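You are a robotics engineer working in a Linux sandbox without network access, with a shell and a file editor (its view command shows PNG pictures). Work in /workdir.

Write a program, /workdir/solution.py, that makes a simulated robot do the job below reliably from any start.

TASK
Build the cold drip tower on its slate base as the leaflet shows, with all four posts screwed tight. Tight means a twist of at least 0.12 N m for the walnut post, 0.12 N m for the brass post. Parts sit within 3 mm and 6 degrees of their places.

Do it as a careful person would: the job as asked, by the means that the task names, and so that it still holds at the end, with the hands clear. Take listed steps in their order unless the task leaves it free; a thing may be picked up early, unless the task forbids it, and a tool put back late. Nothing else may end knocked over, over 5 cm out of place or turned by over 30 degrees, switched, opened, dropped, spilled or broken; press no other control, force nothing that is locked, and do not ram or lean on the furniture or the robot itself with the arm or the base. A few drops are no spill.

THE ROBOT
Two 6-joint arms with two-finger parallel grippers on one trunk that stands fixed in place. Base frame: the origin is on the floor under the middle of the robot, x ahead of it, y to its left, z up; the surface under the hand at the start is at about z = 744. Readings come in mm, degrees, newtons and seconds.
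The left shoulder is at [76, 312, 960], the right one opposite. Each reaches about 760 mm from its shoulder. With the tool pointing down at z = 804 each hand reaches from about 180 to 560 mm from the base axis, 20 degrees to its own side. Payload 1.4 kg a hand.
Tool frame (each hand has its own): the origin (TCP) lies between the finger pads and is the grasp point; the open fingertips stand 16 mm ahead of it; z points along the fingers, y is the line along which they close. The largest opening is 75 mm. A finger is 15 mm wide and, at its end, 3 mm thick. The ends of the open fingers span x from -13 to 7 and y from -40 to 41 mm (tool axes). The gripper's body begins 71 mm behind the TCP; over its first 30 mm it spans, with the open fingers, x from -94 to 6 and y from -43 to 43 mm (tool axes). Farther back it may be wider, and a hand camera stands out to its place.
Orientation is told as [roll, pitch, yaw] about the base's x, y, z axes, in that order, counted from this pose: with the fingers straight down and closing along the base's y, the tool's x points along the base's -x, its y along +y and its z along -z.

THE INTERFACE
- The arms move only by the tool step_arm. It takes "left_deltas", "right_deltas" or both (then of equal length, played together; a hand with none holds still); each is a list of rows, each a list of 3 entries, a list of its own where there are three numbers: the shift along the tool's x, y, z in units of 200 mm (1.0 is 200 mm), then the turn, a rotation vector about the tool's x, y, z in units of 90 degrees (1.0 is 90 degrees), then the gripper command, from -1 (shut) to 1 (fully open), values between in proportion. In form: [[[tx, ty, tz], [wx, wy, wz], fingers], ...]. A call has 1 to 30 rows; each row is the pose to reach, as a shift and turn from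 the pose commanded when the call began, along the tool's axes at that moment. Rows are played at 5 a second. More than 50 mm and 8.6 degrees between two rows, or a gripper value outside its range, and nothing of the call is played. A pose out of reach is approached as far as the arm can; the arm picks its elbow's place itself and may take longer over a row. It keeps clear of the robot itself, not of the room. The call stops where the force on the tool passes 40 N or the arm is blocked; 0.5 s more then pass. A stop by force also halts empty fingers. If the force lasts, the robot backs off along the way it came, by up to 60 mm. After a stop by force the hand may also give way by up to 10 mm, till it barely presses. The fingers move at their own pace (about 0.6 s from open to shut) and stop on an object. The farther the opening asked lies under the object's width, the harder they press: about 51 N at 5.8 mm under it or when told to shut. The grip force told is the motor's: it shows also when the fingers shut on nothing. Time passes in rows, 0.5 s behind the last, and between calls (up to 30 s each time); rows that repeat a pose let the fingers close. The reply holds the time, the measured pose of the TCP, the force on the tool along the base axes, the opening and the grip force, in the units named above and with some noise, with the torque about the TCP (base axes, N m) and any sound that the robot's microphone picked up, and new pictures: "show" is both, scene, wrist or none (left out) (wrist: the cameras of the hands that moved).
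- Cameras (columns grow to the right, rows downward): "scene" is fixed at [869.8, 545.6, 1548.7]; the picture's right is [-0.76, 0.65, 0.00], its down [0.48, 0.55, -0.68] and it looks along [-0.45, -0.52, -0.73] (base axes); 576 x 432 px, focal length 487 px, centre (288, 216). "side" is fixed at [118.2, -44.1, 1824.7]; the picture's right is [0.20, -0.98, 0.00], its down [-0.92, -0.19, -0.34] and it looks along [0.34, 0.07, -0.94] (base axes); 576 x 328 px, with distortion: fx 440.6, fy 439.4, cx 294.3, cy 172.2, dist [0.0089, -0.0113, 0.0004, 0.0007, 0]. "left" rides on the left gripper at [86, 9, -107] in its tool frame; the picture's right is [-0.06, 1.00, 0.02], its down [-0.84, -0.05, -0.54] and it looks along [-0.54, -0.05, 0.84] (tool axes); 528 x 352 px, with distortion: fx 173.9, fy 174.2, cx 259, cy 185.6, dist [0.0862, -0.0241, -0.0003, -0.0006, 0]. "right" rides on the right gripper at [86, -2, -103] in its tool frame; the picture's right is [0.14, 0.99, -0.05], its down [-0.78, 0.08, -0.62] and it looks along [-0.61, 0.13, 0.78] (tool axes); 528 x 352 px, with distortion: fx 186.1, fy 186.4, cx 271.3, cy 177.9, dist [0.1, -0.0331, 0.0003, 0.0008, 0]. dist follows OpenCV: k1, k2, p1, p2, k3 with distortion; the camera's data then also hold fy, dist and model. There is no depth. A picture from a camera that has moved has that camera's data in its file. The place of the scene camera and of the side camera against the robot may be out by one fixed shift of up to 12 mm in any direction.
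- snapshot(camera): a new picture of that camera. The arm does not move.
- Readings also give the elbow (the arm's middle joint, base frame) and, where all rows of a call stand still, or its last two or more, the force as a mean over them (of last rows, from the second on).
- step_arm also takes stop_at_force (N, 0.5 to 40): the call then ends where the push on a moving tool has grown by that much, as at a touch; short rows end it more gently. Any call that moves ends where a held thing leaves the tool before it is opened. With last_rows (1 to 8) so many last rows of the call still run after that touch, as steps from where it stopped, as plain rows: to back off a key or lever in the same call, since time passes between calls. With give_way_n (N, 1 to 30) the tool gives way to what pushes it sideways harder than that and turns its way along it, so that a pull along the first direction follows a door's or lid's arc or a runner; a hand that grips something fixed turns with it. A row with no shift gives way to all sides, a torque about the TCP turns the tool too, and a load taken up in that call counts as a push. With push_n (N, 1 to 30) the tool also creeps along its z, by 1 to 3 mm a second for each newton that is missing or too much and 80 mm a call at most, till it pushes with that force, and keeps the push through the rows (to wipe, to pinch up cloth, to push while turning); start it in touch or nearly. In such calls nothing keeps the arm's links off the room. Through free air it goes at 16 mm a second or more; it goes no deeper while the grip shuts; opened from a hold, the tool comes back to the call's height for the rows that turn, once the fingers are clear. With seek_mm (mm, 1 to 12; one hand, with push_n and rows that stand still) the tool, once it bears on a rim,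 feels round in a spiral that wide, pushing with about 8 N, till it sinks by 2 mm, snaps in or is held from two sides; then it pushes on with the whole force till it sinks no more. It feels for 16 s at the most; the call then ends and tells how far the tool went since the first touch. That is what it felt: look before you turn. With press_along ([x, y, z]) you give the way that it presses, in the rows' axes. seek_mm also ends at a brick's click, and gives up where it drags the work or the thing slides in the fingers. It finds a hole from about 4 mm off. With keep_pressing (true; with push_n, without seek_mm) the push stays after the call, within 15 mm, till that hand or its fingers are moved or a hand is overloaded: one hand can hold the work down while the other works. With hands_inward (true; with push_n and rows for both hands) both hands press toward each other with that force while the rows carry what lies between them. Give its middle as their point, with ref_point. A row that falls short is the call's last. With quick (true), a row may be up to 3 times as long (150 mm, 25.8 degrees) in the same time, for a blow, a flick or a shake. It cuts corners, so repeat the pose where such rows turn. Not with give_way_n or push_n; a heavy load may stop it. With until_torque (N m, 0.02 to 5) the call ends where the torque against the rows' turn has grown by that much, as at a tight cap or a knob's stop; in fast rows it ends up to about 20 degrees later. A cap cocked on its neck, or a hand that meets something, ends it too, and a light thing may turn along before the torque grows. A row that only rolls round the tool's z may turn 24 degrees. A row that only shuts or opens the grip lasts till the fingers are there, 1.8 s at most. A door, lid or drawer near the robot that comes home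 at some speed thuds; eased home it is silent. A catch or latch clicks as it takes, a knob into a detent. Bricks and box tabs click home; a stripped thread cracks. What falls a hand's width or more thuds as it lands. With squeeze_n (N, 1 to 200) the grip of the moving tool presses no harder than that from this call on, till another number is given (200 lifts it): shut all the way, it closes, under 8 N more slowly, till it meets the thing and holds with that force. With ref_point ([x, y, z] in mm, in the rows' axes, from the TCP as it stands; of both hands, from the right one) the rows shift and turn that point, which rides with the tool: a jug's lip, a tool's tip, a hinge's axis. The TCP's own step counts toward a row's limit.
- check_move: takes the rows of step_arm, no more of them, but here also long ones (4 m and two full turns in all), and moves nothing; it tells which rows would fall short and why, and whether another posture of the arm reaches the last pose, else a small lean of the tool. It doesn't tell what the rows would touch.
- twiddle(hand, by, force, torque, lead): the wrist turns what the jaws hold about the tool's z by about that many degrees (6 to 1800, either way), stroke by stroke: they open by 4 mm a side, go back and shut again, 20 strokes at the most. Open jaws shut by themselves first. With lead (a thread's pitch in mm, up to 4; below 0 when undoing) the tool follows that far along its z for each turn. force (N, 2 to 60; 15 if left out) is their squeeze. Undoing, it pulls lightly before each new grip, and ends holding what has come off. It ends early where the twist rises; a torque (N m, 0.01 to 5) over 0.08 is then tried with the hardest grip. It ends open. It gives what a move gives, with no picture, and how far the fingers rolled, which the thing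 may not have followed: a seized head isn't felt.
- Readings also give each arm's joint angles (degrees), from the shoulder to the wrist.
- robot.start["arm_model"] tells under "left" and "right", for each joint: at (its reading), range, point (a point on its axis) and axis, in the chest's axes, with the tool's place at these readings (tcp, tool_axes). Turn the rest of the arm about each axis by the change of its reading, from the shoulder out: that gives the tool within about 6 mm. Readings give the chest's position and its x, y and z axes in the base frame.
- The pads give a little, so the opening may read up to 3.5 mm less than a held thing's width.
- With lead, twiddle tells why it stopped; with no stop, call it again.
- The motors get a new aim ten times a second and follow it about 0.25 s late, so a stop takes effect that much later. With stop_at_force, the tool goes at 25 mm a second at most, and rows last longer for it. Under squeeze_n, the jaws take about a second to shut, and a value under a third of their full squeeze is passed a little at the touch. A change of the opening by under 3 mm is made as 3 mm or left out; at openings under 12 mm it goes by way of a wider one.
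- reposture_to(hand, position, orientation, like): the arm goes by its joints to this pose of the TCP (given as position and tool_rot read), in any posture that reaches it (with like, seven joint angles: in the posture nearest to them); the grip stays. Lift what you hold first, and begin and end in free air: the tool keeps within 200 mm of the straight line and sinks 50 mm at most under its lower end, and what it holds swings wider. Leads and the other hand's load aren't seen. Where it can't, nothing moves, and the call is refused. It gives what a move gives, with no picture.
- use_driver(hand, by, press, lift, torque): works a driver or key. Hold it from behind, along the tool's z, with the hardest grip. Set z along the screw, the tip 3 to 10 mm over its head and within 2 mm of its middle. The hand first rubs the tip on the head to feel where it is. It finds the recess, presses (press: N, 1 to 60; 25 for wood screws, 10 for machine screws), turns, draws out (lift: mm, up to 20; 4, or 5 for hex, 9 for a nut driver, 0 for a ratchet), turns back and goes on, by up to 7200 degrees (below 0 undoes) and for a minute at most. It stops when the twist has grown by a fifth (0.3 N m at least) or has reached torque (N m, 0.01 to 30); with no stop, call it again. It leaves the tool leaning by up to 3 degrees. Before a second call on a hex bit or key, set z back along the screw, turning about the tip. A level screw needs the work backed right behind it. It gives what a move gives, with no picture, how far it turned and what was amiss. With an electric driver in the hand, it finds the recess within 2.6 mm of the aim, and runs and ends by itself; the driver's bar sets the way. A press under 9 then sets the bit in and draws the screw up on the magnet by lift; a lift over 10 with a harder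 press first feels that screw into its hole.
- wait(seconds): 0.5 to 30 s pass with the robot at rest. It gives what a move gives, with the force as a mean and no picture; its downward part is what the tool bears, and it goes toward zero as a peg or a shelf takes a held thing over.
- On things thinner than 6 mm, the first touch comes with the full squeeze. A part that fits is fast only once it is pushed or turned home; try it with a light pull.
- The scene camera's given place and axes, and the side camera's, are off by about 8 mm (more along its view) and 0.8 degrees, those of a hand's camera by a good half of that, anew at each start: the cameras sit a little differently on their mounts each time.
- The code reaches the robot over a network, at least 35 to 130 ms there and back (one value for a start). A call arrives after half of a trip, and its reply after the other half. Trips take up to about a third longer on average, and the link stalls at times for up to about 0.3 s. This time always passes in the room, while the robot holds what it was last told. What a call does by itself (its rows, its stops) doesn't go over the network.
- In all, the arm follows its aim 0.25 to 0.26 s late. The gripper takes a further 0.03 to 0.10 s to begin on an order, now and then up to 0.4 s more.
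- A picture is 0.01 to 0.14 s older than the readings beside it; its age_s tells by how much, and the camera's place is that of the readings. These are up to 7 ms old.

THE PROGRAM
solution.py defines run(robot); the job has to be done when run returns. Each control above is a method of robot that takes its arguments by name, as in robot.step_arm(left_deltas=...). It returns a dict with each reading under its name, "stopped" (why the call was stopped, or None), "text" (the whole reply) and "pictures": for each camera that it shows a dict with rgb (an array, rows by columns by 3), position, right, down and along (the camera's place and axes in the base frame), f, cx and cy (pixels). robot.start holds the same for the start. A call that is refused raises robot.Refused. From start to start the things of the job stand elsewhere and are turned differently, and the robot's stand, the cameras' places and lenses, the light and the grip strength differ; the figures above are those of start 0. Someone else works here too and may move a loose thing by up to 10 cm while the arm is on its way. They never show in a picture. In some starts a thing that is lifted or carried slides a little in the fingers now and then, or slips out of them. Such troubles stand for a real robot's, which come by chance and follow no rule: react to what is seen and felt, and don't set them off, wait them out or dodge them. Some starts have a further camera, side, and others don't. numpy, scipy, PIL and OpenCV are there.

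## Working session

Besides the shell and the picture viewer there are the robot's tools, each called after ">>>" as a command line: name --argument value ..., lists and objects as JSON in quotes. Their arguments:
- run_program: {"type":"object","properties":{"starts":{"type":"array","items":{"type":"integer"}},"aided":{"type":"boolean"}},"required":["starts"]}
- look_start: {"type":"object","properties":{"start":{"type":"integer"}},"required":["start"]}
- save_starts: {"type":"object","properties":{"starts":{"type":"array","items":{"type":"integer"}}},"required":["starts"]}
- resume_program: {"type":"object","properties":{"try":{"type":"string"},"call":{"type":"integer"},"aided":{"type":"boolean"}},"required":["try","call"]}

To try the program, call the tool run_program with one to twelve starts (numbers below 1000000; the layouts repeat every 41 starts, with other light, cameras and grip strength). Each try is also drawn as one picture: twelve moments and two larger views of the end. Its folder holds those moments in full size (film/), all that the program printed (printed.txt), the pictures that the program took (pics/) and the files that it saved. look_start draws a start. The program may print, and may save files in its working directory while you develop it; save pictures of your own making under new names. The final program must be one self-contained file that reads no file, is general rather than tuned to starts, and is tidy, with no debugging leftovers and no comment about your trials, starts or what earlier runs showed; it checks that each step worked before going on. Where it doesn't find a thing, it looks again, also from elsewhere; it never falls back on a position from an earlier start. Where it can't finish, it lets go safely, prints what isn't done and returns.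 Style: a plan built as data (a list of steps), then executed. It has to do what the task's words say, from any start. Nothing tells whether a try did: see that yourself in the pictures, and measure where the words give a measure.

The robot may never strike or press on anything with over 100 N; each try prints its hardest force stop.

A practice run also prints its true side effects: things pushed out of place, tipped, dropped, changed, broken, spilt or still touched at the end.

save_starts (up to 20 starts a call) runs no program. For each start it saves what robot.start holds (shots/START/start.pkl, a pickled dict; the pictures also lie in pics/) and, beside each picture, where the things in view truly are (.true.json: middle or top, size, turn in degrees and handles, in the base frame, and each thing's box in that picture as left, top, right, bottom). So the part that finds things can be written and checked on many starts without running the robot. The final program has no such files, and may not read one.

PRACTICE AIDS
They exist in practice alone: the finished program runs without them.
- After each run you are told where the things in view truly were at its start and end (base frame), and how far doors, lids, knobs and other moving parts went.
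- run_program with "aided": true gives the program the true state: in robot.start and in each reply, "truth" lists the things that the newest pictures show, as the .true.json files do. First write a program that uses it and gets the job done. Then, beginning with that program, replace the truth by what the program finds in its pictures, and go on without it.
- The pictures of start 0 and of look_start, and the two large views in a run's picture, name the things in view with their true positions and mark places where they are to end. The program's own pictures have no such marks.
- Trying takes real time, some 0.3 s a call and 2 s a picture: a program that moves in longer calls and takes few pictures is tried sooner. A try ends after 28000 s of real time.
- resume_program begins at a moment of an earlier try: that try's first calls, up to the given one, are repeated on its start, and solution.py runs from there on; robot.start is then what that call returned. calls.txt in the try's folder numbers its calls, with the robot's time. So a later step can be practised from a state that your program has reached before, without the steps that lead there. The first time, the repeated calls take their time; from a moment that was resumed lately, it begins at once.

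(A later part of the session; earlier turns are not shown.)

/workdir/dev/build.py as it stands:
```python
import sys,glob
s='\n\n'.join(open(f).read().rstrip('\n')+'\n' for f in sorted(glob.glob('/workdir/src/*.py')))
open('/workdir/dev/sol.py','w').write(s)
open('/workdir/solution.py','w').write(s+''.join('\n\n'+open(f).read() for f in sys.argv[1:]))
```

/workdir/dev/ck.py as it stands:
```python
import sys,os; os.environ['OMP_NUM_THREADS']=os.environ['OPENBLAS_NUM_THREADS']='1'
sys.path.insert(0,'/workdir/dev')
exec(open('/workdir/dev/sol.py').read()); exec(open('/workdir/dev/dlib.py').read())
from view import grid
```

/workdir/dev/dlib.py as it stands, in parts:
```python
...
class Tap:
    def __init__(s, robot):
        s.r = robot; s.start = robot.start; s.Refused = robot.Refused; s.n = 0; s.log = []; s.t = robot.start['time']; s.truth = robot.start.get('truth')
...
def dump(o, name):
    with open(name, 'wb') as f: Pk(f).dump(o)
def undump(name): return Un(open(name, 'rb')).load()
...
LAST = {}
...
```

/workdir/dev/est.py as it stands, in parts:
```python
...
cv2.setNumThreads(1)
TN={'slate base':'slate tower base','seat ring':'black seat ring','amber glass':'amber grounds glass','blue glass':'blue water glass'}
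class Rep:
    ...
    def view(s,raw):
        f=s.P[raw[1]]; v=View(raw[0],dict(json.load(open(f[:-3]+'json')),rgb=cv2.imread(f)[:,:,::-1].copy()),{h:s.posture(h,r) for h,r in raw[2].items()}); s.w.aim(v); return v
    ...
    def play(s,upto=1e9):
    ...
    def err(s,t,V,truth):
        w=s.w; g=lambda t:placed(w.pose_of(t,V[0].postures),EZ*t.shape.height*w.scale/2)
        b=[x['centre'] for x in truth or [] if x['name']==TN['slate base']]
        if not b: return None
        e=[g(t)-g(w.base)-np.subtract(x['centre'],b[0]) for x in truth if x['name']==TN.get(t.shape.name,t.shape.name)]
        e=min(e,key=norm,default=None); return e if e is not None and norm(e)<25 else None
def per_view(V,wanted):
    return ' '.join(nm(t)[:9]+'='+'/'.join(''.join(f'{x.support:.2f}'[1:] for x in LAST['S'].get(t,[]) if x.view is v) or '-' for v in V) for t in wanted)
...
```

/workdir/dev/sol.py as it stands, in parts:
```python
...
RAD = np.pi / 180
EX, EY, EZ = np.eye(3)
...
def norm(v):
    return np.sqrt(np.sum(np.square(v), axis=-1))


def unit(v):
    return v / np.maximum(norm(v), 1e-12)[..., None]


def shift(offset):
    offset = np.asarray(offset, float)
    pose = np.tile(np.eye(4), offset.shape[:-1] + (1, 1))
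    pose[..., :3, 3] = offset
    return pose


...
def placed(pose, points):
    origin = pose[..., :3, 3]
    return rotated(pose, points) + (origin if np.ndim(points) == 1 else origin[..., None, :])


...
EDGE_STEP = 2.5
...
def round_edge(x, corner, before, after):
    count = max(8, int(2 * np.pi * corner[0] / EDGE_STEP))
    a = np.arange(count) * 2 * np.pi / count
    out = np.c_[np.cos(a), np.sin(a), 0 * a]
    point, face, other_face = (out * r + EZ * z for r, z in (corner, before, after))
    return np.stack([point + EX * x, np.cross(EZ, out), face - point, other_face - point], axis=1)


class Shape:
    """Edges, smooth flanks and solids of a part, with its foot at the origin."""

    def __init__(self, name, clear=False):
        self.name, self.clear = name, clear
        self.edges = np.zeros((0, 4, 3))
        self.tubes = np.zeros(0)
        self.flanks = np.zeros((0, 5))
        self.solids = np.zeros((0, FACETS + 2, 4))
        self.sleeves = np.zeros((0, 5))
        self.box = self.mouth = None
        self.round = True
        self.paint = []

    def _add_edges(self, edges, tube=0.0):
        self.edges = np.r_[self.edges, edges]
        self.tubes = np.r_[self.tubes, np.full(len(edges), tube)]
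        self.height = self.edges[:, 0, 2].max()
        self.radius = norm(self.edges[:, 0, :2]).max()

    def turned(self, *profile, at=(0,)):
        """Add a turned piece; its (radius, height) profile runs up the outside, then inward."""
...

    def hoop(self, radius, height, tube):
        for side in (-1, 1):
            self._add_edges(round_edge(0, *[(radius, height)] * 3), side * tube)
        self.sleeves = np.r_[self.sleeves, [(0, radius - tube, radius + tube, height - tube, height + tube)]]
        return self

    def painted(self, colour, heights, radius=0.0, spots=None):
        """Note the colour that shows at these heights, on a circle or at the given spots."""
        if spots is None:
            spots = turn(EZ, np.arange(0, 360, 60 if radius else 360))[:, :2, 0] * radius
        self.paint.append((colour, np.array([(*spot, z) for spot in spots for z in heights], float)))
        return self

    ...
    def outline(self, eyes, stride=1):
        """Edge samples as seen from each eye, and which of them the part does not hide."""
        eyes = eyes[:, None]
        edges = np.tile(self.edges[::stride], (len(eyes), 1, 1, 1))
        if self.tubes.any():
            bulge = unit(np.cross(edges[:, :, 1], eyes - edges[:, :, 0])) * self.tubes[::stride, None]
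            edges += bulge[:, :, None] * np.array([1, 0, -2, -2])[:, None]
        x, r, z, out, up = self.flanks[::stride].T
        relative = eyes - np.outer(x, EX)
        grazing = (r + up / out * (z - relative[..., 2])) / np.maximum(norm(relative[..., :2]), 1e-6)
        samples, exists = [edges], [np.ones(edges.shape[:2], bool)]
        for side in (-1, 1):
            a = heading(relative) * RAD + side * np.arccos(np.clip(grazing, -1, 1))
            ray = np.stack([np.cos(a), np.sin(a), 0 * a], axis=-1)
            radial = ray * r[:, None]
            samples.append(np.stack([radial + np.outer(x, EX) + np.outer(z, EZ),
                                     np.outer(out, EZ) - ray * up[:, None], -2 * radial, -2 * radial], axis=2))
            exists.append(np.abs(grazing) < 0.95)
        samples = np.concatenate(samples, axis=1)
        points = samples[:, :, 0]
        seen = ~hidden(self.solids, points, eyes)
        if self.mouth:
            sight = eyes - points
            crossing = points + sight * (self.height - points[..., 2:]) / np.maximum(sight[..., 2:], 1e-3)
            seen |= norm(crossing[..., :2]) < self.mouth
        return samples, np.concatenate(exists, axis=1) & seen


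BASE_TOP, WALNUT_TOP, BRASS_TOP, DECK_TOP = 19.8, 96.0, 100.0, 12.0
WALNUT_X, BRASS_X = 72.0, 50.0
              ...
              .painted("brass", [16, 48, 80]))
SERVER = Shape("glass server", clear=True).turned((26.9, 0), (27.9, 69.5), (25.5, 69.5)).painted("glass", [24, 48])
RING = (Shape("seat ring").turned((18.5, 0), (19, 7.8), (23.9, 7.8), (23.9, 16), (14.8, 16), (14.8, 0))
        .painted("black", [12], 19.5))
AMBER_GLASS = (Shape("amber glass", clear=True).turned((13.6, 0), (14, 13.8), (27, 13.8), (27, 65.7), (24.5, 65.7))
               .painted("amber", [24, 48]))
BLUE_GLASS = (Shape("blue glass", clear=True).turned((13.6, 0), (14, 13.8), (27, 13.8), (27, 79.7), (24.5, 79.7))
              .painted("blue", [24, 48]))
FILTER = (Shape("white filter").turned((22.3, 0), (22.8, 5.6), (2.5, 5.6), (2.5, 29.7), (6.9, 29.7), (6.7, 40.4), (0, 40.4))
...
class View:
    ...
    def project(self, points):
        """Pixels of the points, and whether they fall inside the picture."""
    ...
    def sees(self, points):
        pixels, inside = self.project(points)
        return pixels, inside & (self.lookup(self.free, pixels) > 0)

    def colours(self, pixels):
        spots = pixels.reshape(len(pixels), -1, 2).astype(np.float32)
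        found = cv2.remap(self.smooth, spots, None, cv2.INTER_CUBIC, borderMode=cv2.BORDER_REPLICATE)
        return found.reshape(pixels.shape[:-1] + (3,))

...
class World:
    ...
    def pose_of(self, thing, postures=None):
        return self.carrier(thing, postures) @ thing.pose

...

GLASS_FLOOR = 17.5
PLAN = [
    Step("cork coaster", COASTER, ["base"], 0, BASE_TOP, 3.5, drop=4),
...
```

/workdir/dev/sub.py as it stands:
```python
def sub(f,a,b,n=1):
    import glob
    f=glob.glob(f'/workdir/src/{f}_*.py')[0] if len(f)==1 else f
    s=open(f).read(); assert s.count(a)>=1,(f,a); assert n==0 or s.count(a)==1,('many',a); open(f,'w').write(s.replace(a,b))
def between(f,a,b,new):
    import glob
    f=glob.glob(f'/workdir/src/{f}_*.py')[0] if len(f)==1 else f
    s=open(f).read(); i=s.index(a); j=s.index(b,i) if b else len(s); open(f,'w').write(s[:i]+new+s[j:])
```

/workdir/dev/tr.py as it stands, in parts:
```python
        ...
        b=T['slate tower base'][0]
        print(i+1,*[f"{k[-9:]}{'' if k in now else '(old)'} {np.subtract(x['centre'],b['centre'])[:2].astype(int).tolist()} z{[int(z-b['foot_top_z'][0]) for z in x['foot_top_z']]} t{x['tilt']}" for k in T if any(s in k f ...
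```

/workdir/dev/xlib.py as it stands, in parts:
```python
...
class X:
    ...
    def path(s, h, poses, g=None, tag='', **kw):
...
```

View /workdir/tmp/a.png

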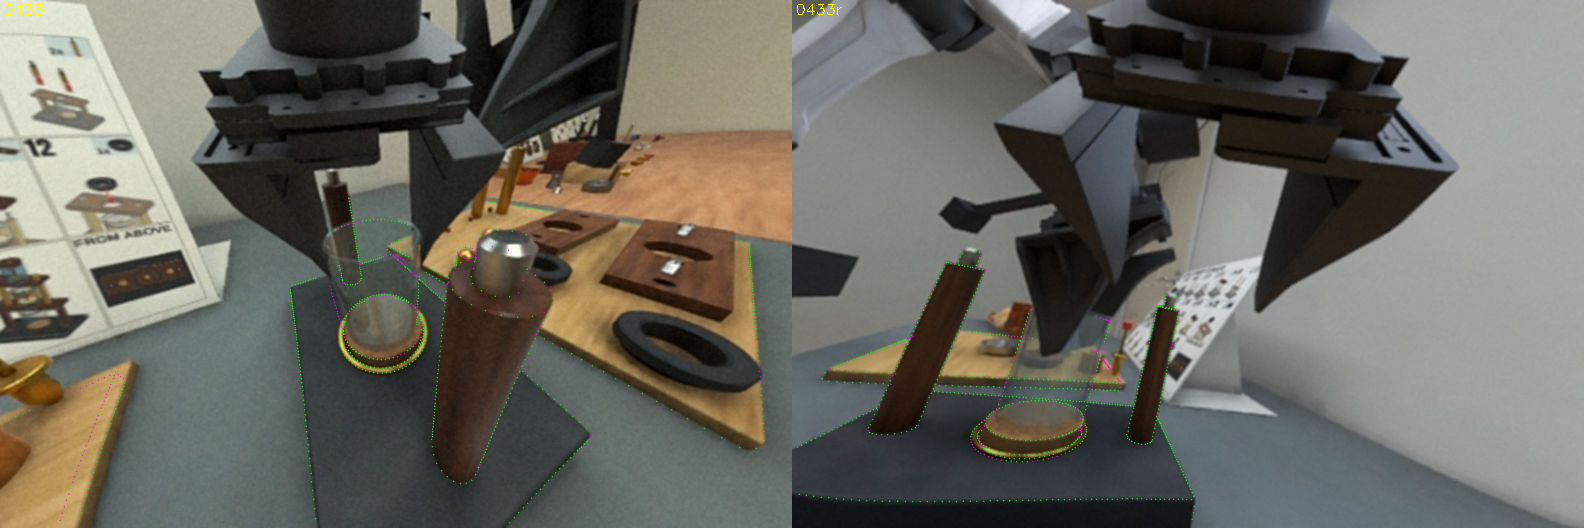

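```bash
cd /workdir/dev && cat > t29.py <<'E'
from est import *
out=[]
for run,ns in (('016_start81',(433,443)),('016_start52',None)):
    R=Rep(run,fresh=run!='016_start81'); got=[]
    for n,V,wanted,r,old,truth in R.play(560):
        if wanted[0].shape is SERVER and len(V)==2:
            t=wanted[0]; w=R.w; got.append((n,[ (v.rgb.copy(),v.project(placed(w.pose_of(t,v.postures),EZ*33))[0]) for v in V])); print(run,n,per_view(V,wanted),R.err(t,V,truth))
    for n,l in [g for g in got if g[0] in ns] if ns else got[-1:]:
        for im,p in l:
            c=cv2.getRectSubPix(im,(110,130),tuple(map(float,p))).astype(float); c=np.clip((c-c.mean())*2+128,0,255).astype(np.uint8)
            out.append(cv2.resize(c,None,fx=4,fy=4,interpolation=cv2.INTER_CUBIC)[::-1,::-1,::-1])
while len(out)%3: out.append(0*out[0])
cv2.imwrite('/workdir/tmp/a.png',np.vstack([np.hstack(out[i:i+3]) for i in range(0,len(out),3)]))
E
timeout 570 python3 t29.py | grep start52
```

```text
016_start52 327 glass_ser=.59/.74 cork_coas=.79/.80 [ 0.21 -0.07  0.1 ]
016_start52 330 glass_ser=.62/.29 cork_coas=.65/.68 [ 0.   -0.27 -0.69]
016_start52 333 glass_ser=.48/.80 cork_coas=.70/.67 [-0.37 -0.52 -0.62]
016_start52 336 glass_ser=.46/.78 cork_coas=.69/.66 [-0.18 -0.03  0.31]
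016_start52 339 glass_ser=.73/.58 cork_coas=.64/.57 [ 0.71 -0.85 -1.14]
016_start52 342 glass_ser=.70/.70 cork_coas=.68/.71 [ 0.29 -0.63  0.12]
016_start52 345 glass_ser=.66/.58 cork_coas=.67/.62 [ 1.46 -0.69 -1.55]
016_start52 348 glass_ser=.57/.69 cork_coas=.70/.69 [-0.2  -0.59  0.13]
016_start52 351 glass_ser=.59/.72 cork_coas=.77/.66 [ 0.23 -0.92  0.11]
016_start52 354 glass_ser=.57/.64 cork_coas=.70/.63 [ 0.58 -0.28 -0.58]
016_start52 357 glass_ser=.67/.72 cork_coas=.75/.69 [ 0.14 -0.65 -0.1 ]
016_start52 360 glass_ser=.63/.75 cork_coas=.69/.74 [ 0.11 -0.72 -0.27]
016_start52 363 glass_ser=.56/.64 cork_coas=.78/.64 [ 0.99 -1.31 -1.56]
016_start52 366 glass_ser=.59/.67 cork_coas=.76/.60 [ 0.84 -1.42  0.09]
016_start52 369 glass_ser=.56/.74 cork_coas=.77/.57 [ 0.06 -0.7   0.27]
016_start52 372 glass_ser=.68/.57 cork_coas=.67/.63 [ 0.68 -1.28 -1.61]
016_start52 375 glass_ser=.67/.65 cork_coas=.70/.72 [ 0.27 -0.68  0.28]
016_start52 378 glass_ser=.69/.58 cork_coas=.70/.63 [ 0.8  -1.72 -1.77]
016_start52 385 glass_ser=.74/.68 cork_coas=.81/.67 [ 0.21 -0.5  -0.03]
016_start52 388 glass_ser=.65/.77 cork_coas=.85/.77 [ 0.42 -0.46 -0.05]
016_start52 391 glass_ser=.71/.49 cork_coas=.80/.70 [ 1.32 -2.18 -0.92]
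016_start52 394 glass_ser=.73/.60 cork_coas=.72/.75 [ 1.05 -1.4  -0.54]
016_start52 397 glass_ser=.72/.61 cork_coas=.84/.79 [ 0.91 -2.42 -1.87]
016_start52 400 glass_ser=.78/.56 cork_coas=.73/.77 [ 0.97 -1.88 -1.8 ]
016_start52 403 glass_ser=.78/.56 cork_coas=.78/.75 [ 0.94 -2.35 -1.64]
016_start52 406 glass_ser=.73/.59 cork_coas=.81/.73 [ 1.42 -2.35 -2.02]
016_start52 409 glass_ser=.75/.63 cork_coas=.71/.84 [ 1.36 -2.99 -2.4 ]
016_start52 412 glass_ser=.70/.60 cork_coas=.70/.73 [ 0.35 -2.7  -2.08]
016_start52 415 glass_ser=.71/.44 cork_coas=.78/.79 [ 1.11 -2.67 -2.15]
016_start52 418 glass_ser=.73/.55 cork_coas=.79/.81 [ 1.53 -2.29 -1.62]
016_start52 421 glass_ser=.76/.65 cork_coas=.65/.81 [ 0.86 -2.52 -1.51]
016_start52 424 glass_ser=.76/.63 cork_coas=.75/.86 [ 0.6  -2.36 -1.89]
016_start52 427 glass_ser=.66/.41 cork_coas=.78/.80 [ 1.3  -1.97 -1.87]
016_start52 430 glass_ser=.73/.66 cork_coas=.68/.78 [ 0.83 -2.65 -1.78]
016_start52 433 glass_ser=.76/.60 cork_coas=.70/.78 [ 0.92 -3.27 -1.93]
016_start52 436 glass_ser=.76/.46 cork_coas=.78/.85 [ 2.18 -3.39 -2.38]
016_start52 439 glass_ser=.69/.59 cork_coas=.65/.78 [ 0.61 -2.54 -1.84]
016_start52 446 glass_ser=.80/.62 slate_bas=.99/.49 [ 0.15  2.41 -0.18]
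016_start52 449 glass_ser=.80/.66 slate_bas=.90/.47 [-0.75  1.21  0.86]
016_start52 452 glass_ser=.81/.65 slate_bas=.92/.49 [ 0.19  0.5  -0.05]
016_start52 455 glass_ser=.79/.66 slate_bas=.91/.48 [ 0.3   0.91 -0.02]
016_start52 458 glass_ser=.77/.74 slate_bas=.99/.48 [ 0.26  0.56 -0.39]
016_start52 461 glass_ser=.80/.64 slate_bas=.88/.48 [ 0.24  0.71 -0.09]
016_start52 464 glass_ser=.82/.70 slate_bas=.92/.49 [0.03 0.75 0.64]
016_start52 467 glass_ser=.76/.71 slate_bas=.97/.48 [-0.33  0.44  1.04]
016_start52 470 glass_ser=.81/.70 slate_bas=.92/.50 [-0.08  0.4   0.31]
016_start52 473 glass_ser=.81/.67 slate_bas=.91/.51 [-0.45 -0.11  0.84]
016_start52 476 glass_ser=.78/.72 slate_bas=.99/.49 [ 0.24 -0.01  0.28]
016_start52 479 glass_ser=.80/.70 slate_bas=.91/.49 [ 0.18 -0.14  0.25]
016_start52 482 glass_ser=.83/.69 slate_bas=.86/.51 [-0.35 -0.17  1.07]
016_start52 485 glass_ser=.75/.72 slate_bas=.94/.49 [-0.52 -0.52  1.2 ]
016_start52 488 glass_ser=.79/.70 slate_bas=.95/.49 [-0.55 -0.33  0.44]
016_start52 491 glass_ser=.78/.68 slate_bas=.96/.48 [ 0.01 -0.71  0.56]
016_start52 494 glass_ser=.78/.66 slate_bas=.92/.49 [ 0.01 -0.12  0.84]
016_start52 497 glass_ser=.75/.66 slate_bas=.92/.47 [ 0.15 -1.26  1.15]
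016_start52 500 glass_ser=.74/.71 slate_bas=.99/.47 [-0.31 -0.49  0.34]
016_start52 507 glass_ser=.87/.52 slate_bas=.00/.77 [ 0.12  0.74 -0.87]
016_start52 510 glass_ser=.85/.46 slate_bas=.00/.76 [ 0.02  1.28 -1.07]
016_start52 513 glass_ser=.84/.56 slate_bas=.00/.77 [ 1.01  1.03 -1.68]
016_start52 516 glass_ser=.85/.53 slate_bas=.00/.76 [ 0.85  0.66 -1.88]
016_start52 519 glass_ser=.83/.45 slate_bas=.00/.78 [ 0.86  0.92 -1.86]
016_start52 522 glass_ser=.84/.56 slate_bas=.00/.76 [ 0.92  0.73 -1.02]
016_start52 525 glass_ser=.81/.54 slate_bas=.00/.77 [ 0.7   0.83 -2.25]
016_start52 528 glass_ser=.85/.51 slate_bas=.00/.77 [ 1.02  0.82 -1.95]
016_start52 531 glass_ser=.85/.46 slate_bas=.00/.77 [ 1.06  1.79 -1.5 ]
016_start52 534 glass_ser=.80/.44 slate_bas=.00/.77 [ 0.73  1.58 -2.29]
016_start52 537 glass_ser=.86/.47 slate_bas=.00/.76 [ 0.1   1.2  -1.66]
016_start52 540 glass_ser=.82/.54 slate_bas=.00/.77 [ 0.4   0.87 -1.54]
016_start52 543 glass_ser=.83/.57 slate_bas=.00/.77 [ 1.04  1.84 -1.34]
016_start52 546 glass_ser=.84/.53 slate_bas=.00/.77 [ 0.77  0.73 -0.76]
016_start52 549 glass_ser=.83/.47 slate_bas=.00/.77 [ 1.12  1.54 -1.29]
016_start52 552 glass_ser=.85/.42 slate_bas=.00/.77 [ 0.66  1.11 -1.5 ]
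016_start52 555 glass_ser=.83/.49 slate_bas=.00/.77 [ 0.34  1.3  -1.38]
016_start52 558 glass_ser=.83/.44 slate_bas=.00/.77 [ 0.55  1.1  -1.3 ]
```

View /workdir/tmp/a.png

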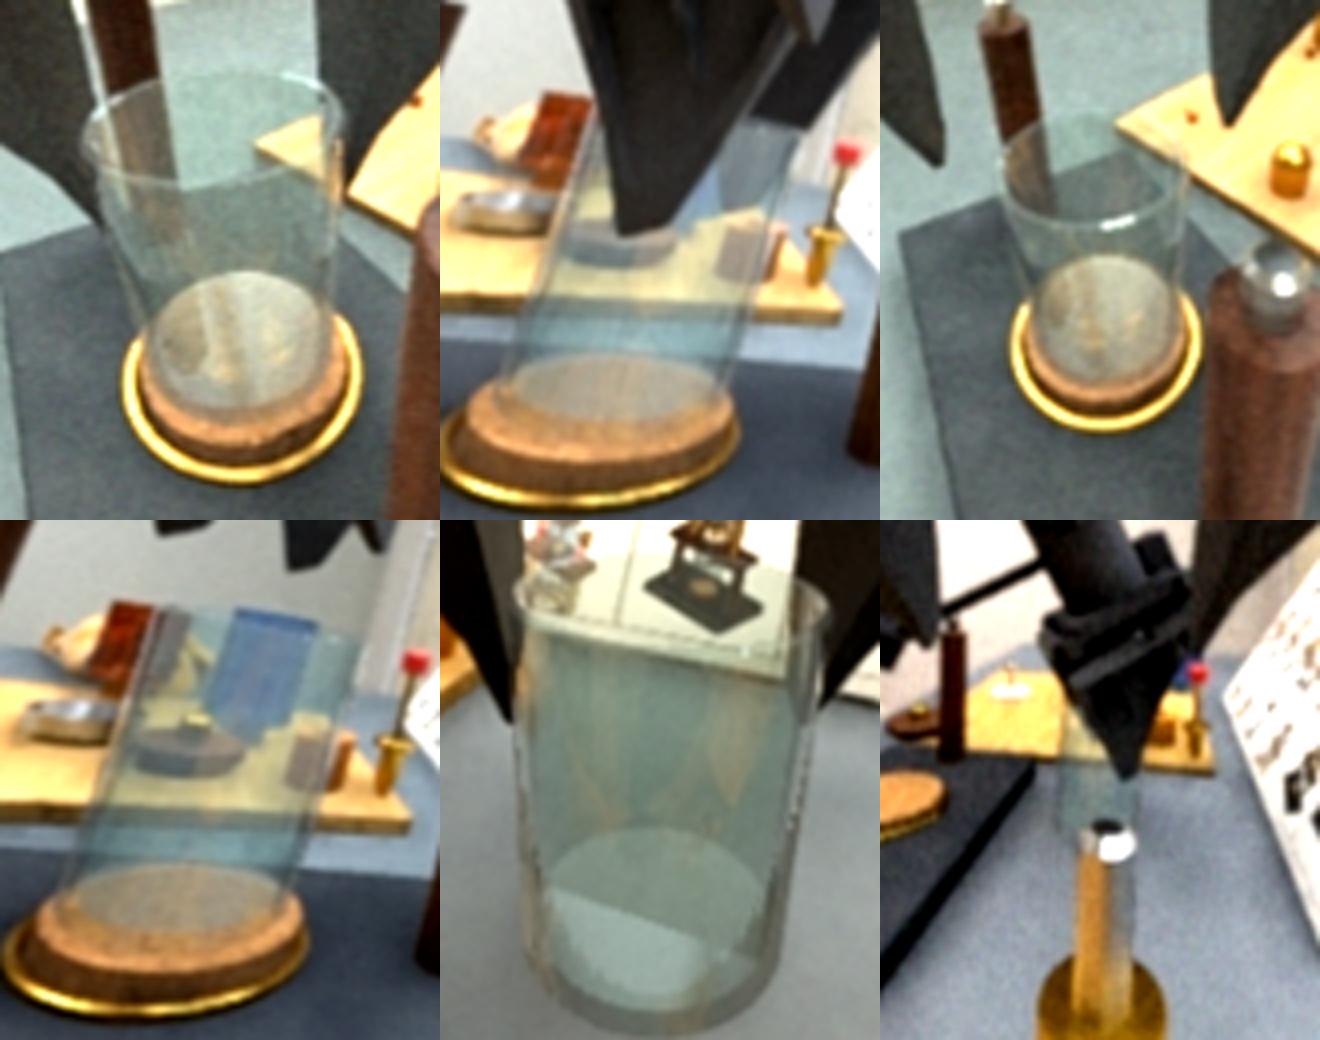

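```bash
cd /workdir && python3 - <<'E'
import sys; sys.path.insert(0,'/workdir/dev')
from sub import *
sub('b','''    def hoop(self''','''    def glazed(self, radius, floor):
        """Make the part a glass, whose inner wall and floor show through."""
        self.clear, self.mouth = True, radius
        self._add_edges(round_edge(0, (radius, floor), (0, floor), (0, floor)))
        self.flanks = np.r_[self.flanks, [(0, radius, z, 1, 0) for z in np.arange(floor + 2, self.height, EDGE_STEP)]]
        return self

    def hoop(self''')
sub('b','''    def __init__(self, name, clear=False):
        self.name, self.clear = name, clear
''','''    def __init__(self, name):
        self.name = name
''')
sub('b','        self.round = True\n','        self.round, self.clear = True, False\n')
sub('b','''        if self.mouth:
''','''        if self.clear:
            seen |= np.abs(norm(points[..., :2]) - self.mouth) < 0.05
        elif self.mouth:
''')
sub('b','SERVER = Shape("glass server", clear=True).turned((26.9, 0), (27.9, 69.5), (25.5, 69.5)).painted("glass", [24, 48])',
 'SERVER = Shape("glass server").turned((27.6, 0), (27.8, 69.7), (25.5, 69.7)).glazed(25.5, 4).painted("glass", [24, 48])')
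sub('b',', clear=True)',')',0)
sub('b','               .painted("amber"','               .glazed(24.5, GLASS_FLOOR).painted("amber"')
sub('b','              .painted("blue"','              .glazed(24.5, GLASS_FLOOR).painted("blue"')
sub('g','GLASS_FLOOR = 17.5\n','')
sub('b','BASE_TOP, WALNUT_TOP, BRASS_TOP, DECK_TOP = 19.8, 96.0, 100.0, 12.0','BASE_TOP, WALNUT_TOP, BRASS_TOP, DECK_TOP, GLASS_FLOOR = 19.8, 96.0, 100.0, 12.0, 17.5')
E
python3 dev/build.py dev/dlib.py; cd dev; cat > t30.py <<'E'
"""collect glass frames"""
from est import *
run=sys.argv[1]; R=Rep(run,fresh='fresh' in sys.argv); got=[]
for n,V,wanted,r,old,truth in R.play(int(sys.argv[2])):
    t=wanted[0]; w=R.w
    if t.shape.clear:
        got.append((t.shape.name,n,w.scale,w.pose_of(t,V[0].postures),[_c.deepcopy(v) for v in V])); e=R.err(t,V,truth); print(n,per_view(V,wanted),'' if e is None else e.round(1))
for g in got:
    for v in g[4]: v.smooth=None
dump(got,f'/workdir/tmp/glass_{run}.pkl')
E
(timeout 570 python3 t30.py 016_start52 475 > ../tmp/e52.txt 2>&1 &); timeout 570 python3 t30.py 016_start81 2000 > ../tmp/e81.txt 2>&1; cat ../tmp/e81.txt | cut -c1-80| head -30; awk 'NR%4==0' ../tmp/e52.txt
```

```text
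Traceback (most recent call last):
  File "/workdir/dev/t30.py", line 7, in <module>
    got.append((t.shape.name,n,w.scale,w.pose_of(t,V[0].postures),[_c.deepcopy(v
                                                                   ^^
NameError: name '_c' is not defined
                                                                   ^^
```

```bash
cd /workdir/dev; sed -i 's/^from est import \*/from est import *\nimport copy as _c/' t30.py; (timeout 570 python3 t30.py 016_start52 475 > ../tmp/e52.txt 2>&1 &); timeout 570 python3 t30.py 016_start81 2000 > ../tmp/e81.txt 2>&1; cat ../tmp/e81.txt | cut -c1-80| head -30; awk 'NR%4==0' ../tmp/e52.txt
cat > t31.py <<'E'
"""mean edge strength of circles (r,z) in the glass frame"""
from ck import *
G=sum([undump(f) for f in glob.glob('/workdir/tmp/glass_*.pkl')],[])
rs=np.arange(0,34,.25); zs=np.arange(-8,78,.25); a=np.arange(0,360,8)*RAD; ims=[]
for name in ('glass server','amber glass'):
    acc=np.zeros((len(zs),len(rs))); cnt=acc+1e-6
    for nm_,n,s,pose,V in [g for g in G if g[0]==name][::3 if name[0]=='g' else 1]:
        for v in V:
            im=cv2.GaussianBlur(v.rgb.astype(np.float32),(0,0),.5); v.smooth=im
            R_,Z,A=np.meshgrid(rs,zs,a); P=np.stack([R_*np.cos(A),R_*np.sin(A),Z],-1).reshape(-1,3)*s; T=np.stack([-np.sin(A),np.cos(A),0*A],-1).reshape(-1,3)
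            p,ok=v.sees(placed(pose,P)); t=unit(v.project(placed(pose,P+.1*T))[0]-p)[:,::-1]*(1,-1)
            f=lambda q:v.colours(q.reshape(len(zs),-1,2)).reshape(-1,3)
            g=norm(f(p+.5*t)-f(p-.5*t))**2; h=norm(f(p+.5*t[:,::-1]*(1,-1))-f(p-.5*t[:,::-1]*(1,-1)))**2; g=(g-h)/(g+h+9)
            acc+=(g*ok).reshape(A.shape).sum(-1); cnt+=ok.reshape(A.shape).sum(-1)
    m=cv2.resize(cv2.applyColorMap(np.clip(acc/cnt*500,0,255).astype(np.uint8),cv2.COLORMAP_INFERNO),None,fx=3,fy=3)[::-1].copy()
    for r in range(0,34,5): cv2.putText(m,str(r),(r*12-5,1020),0,.4,(255,255,255)); m[::6,r*12+1]=255
    for z in range(0,78,5): y=len(m)-2-(z+8)*12; cv2.putText(m,str(z),(2,y),0,.4,(255,255,255)); m[y,::6]=255
    ims.append(m)
cv2.imwrite('/workdir/tmp/a.png',np.hstack(ims))
E
timeout 300 python3 t31.py
```

```text
385 glass_ser=.58 [-2.7  5.7 -2. ]
400 glass_ser=.61 [-5.7  4.2 -2.4]
403 glass_ser=.55 [-5.8  4.1 -2.4]
407 glass_ser=.59 [-1.4  7.5 -4.1]
412 glass_ser=.39/.39 cork_coas=.73/.88 [ 2.9 -0.9 -2.5]
415 glass_ser=.62/.57 cork_coas=.75/.79 [0.7 2.  0.9]
418 glass_ser=.52/.57 cork_coas=.62/.81 [-0.3  1.9  0.6]
421 glass_ser=.51/.60 cork_coas=.77/.79 [-0.   1.9  1.3]
424 glass_ser=.63/.54 cork_coas=.83/.86 [-0.2  2.4  0.5]
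427 glass_ser=.52/.55 cork_coas=.69/.81 [0.  2.6 0.4]
430 glass_ser=.58/.49 cork_coas=.80/.81 [-0.7  2.8  0.6]
433 glass_ser=.63/.57 cork_coas=.82/.84 [-0.8  2.1  0.3]
436 glass_ser=.65/.57 cork_coas=.74/.80 [-0.4  2.   0.7]
439 glass_ser=.59/.52 cork_coas=.82/.85 [0.1 2.  0.1]
443 glass_ser=.61/.55 [ 0.7 -0.1 -2.2]
851 amber_gla=.63 [-2.7  1.9 -1.6]
854 amber_gla=.62 [-2.2  2.5 -1.5]
857 amber_gla=.62 [-2.2  2.6 -1.5]
861 amber_gla=.69 [-2.3  2.7 -2.3]
866 amber_gla=.57/.66 seat_ring=.63/.94 [ 1.6  0.1 -1.2]
869 amber_gla=.55/.64 seat_ring=.57/.95 [ 0.7 -0.4 -1.1]
872 amber_gla=.53/.64 seat_ring=.57/.87 [ 1.1 -0.2 -1. ]
875 amber_gla=.54/.59 seat_ring=.51/.83 [ 0.9 -0.1 -1. ]
878 amber_gla=.51/.63 seat_ring=.50/.86 [ 0.4 -0.  -0.8]
881 amber_gla=.56/.68 seat_ring=.48/.62 [ 0.2  0.  -0.8]
885 amber_gla=.60/.60 [ 0.3 -0.1 -1.8]
900 amber_gla=.48 [ 0.3 -2.  -2.3]
972 amber_gla=.18 
987 amber_gla=.18 
1000 amber_gla=.16 
316 glass_ser=.57 [-2.4  3.5 -4.4]
333 glass_ser=.47/.61 cork_coas=.70/.60 [-1.7 -0.7 -9.3]
345 glass_ser=.56/.60 cork_coas=.61/.55 [ 0.5 -1.2 -8.7]
357 glass_ser=.64/.57 cork_coas=.69/.63 [-2.2  0.7 -0.8]
369 glass_ser=.47/.42 cork_coas=.80/.55 [-2.   0.5 -0.2]
385 glass_ser=.43/.55 cork_coas=.81/.70 [-1.2  0.7 -3.4]
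397 glass_ser=.58/.70 cork_coas=.83/.76 [-0.6 -0.5 -3.8]
409 glass_ser=.63/.58 cork_coas=.71/.78 [  2.5  -4.  -10.2]
421 glass_ser=.68/.46 cork_coas=.63/.81 [  2.3  -5.  -10.9]
433 glass_ser=.63/.58 cork_coas=.70/.75 [  1.6  -5.  -11.1]
449 glass_ser=.48/.36 slate_bas=.90/.48 [  1.2   4.  -11. ]
461 glass_ser=.63/.56 slate_bas=.88/.49 [ 0.   1.3 -0.8]
473 glass_ser=.63/.55 slate_bas=.91/.49 [-0.9  0.5  0. ]
```

View /workdir/tmp/a.png

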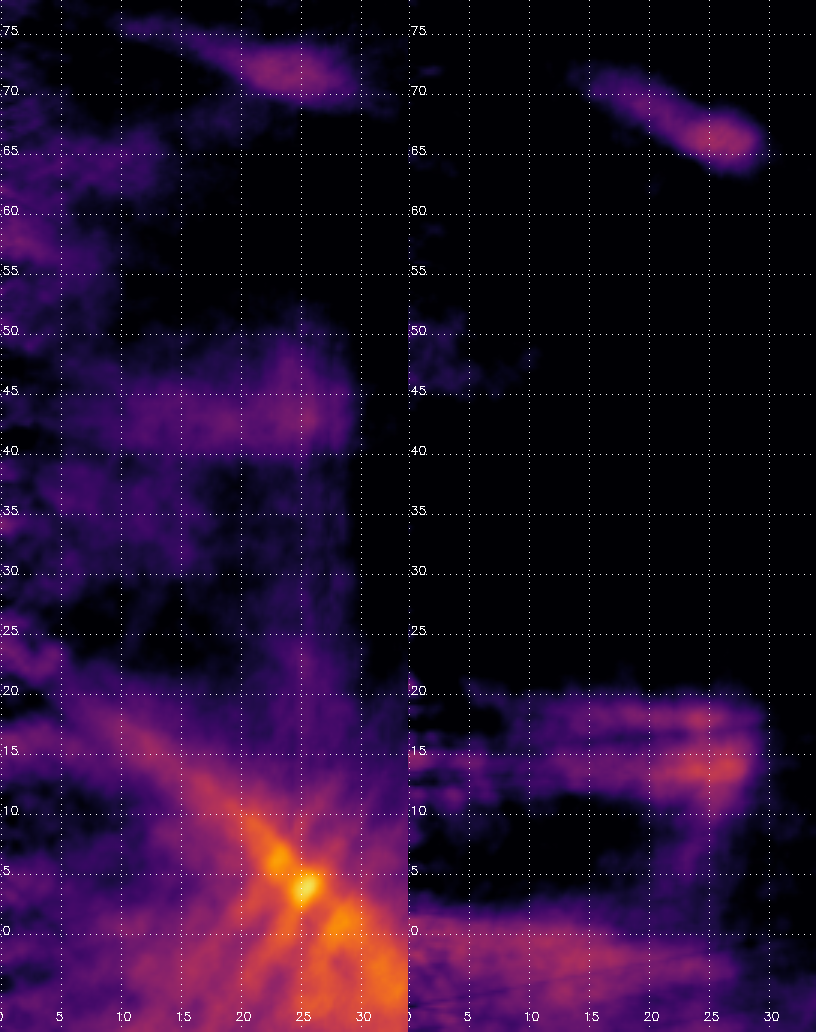

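```bash
cd /workdir/dev; cat > t30.py <<'E'
"""collect glass frames with true poses"""
from est import *
import copy as _c
run=sys.argv[1]; R=Rep(run,fresh='fresh' in sys.argv); got=[]
for n,V,wanted,r,old,truth in R.play(int(sys.argv[2])):
    w=R.w; T={x['name']:x for x in truth or []}
    for shape in (SERVER,AMBER_GLASS):
        x=T.get(TN.get(shape.name,shape.name)); b=T.get('slate tower base')
        if not x or not b or x['tilt']>2 or norm(np.subtract(x['centre'],b['centre'])[:2])>30: continue
        p=w.base.pose[:3,3]+np.r_[np.subtract(x['centre'],b['centre'])[:2],x['foot_top_z'][0]-b['foot_top_z'][0]]
        for s in LAST['S'].get(w.base,[]):
            if s.support>.68 and s.trust.sum()>30 and norm(s.view.eye-p)<230:
                v=_c.deepcopy(s.view); v.smooth=None; got.append((shape.name,n,w.scale,shift(p),[v]))
print(run,[(g[0][0],g[1]) for g in got]); dump(got,f'/workdir/tmp/glass_{run}.pkl')
E
(timeout 570 python3 t30.py 016_start52 445 > ../tmp/e52.txt 2>&1 &); timeout 570 python3 t30.py 016_start81 1000 | cut -c1-600; cut -c1-300 ../tmp/e52.txt; sed -i 's/\[::3 if name\[0\]==.g. else 1\]//' t31.py; timeout 300 python3 t31.py
```

```text
016_start81 [('g', 412), ('g', 415), ('g', 418), ('g', 421), ('g', 424), ('g', 427), ('g', 430), ('g', 433), ('g', 436), ('g', 439), ('g', 443), ('g', 810), ('g', 819), ('g', 823), ('g', 826), ('g', 829), ('g', 832), ('g', 835), ('g', 838), ('g', 841), ('g', 844), ('a', 866), ('a', 869), ('a', 872), ('a', 875), ('a', 878), ('a', 881), ('a', 885), ('a', 903), ('a', 906), ('a', 909), ('a', 912), ('a', 915), ('a', 918), ('a', 921), ('a', 924), ('a', 927), ('a', 930), ('a', 933), ('a', 937), ('a', 948)]
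016_start52 [('g', 330), ('g', 333), ('g', 336), ('g', 339), ('g', 342), ('g', 345), ('g', 348), ('g', 351), ('g', 351), ('g', 354), ('g', 354), ('g', 357), ('g', 360), ('g', 363), ('g', 366), ('g', 369), ('g', 369), ('g', 372), ('g', 372), ('g', 375), ('g', 375), ('g', 378), ('g', 378), ('g', 382),
```

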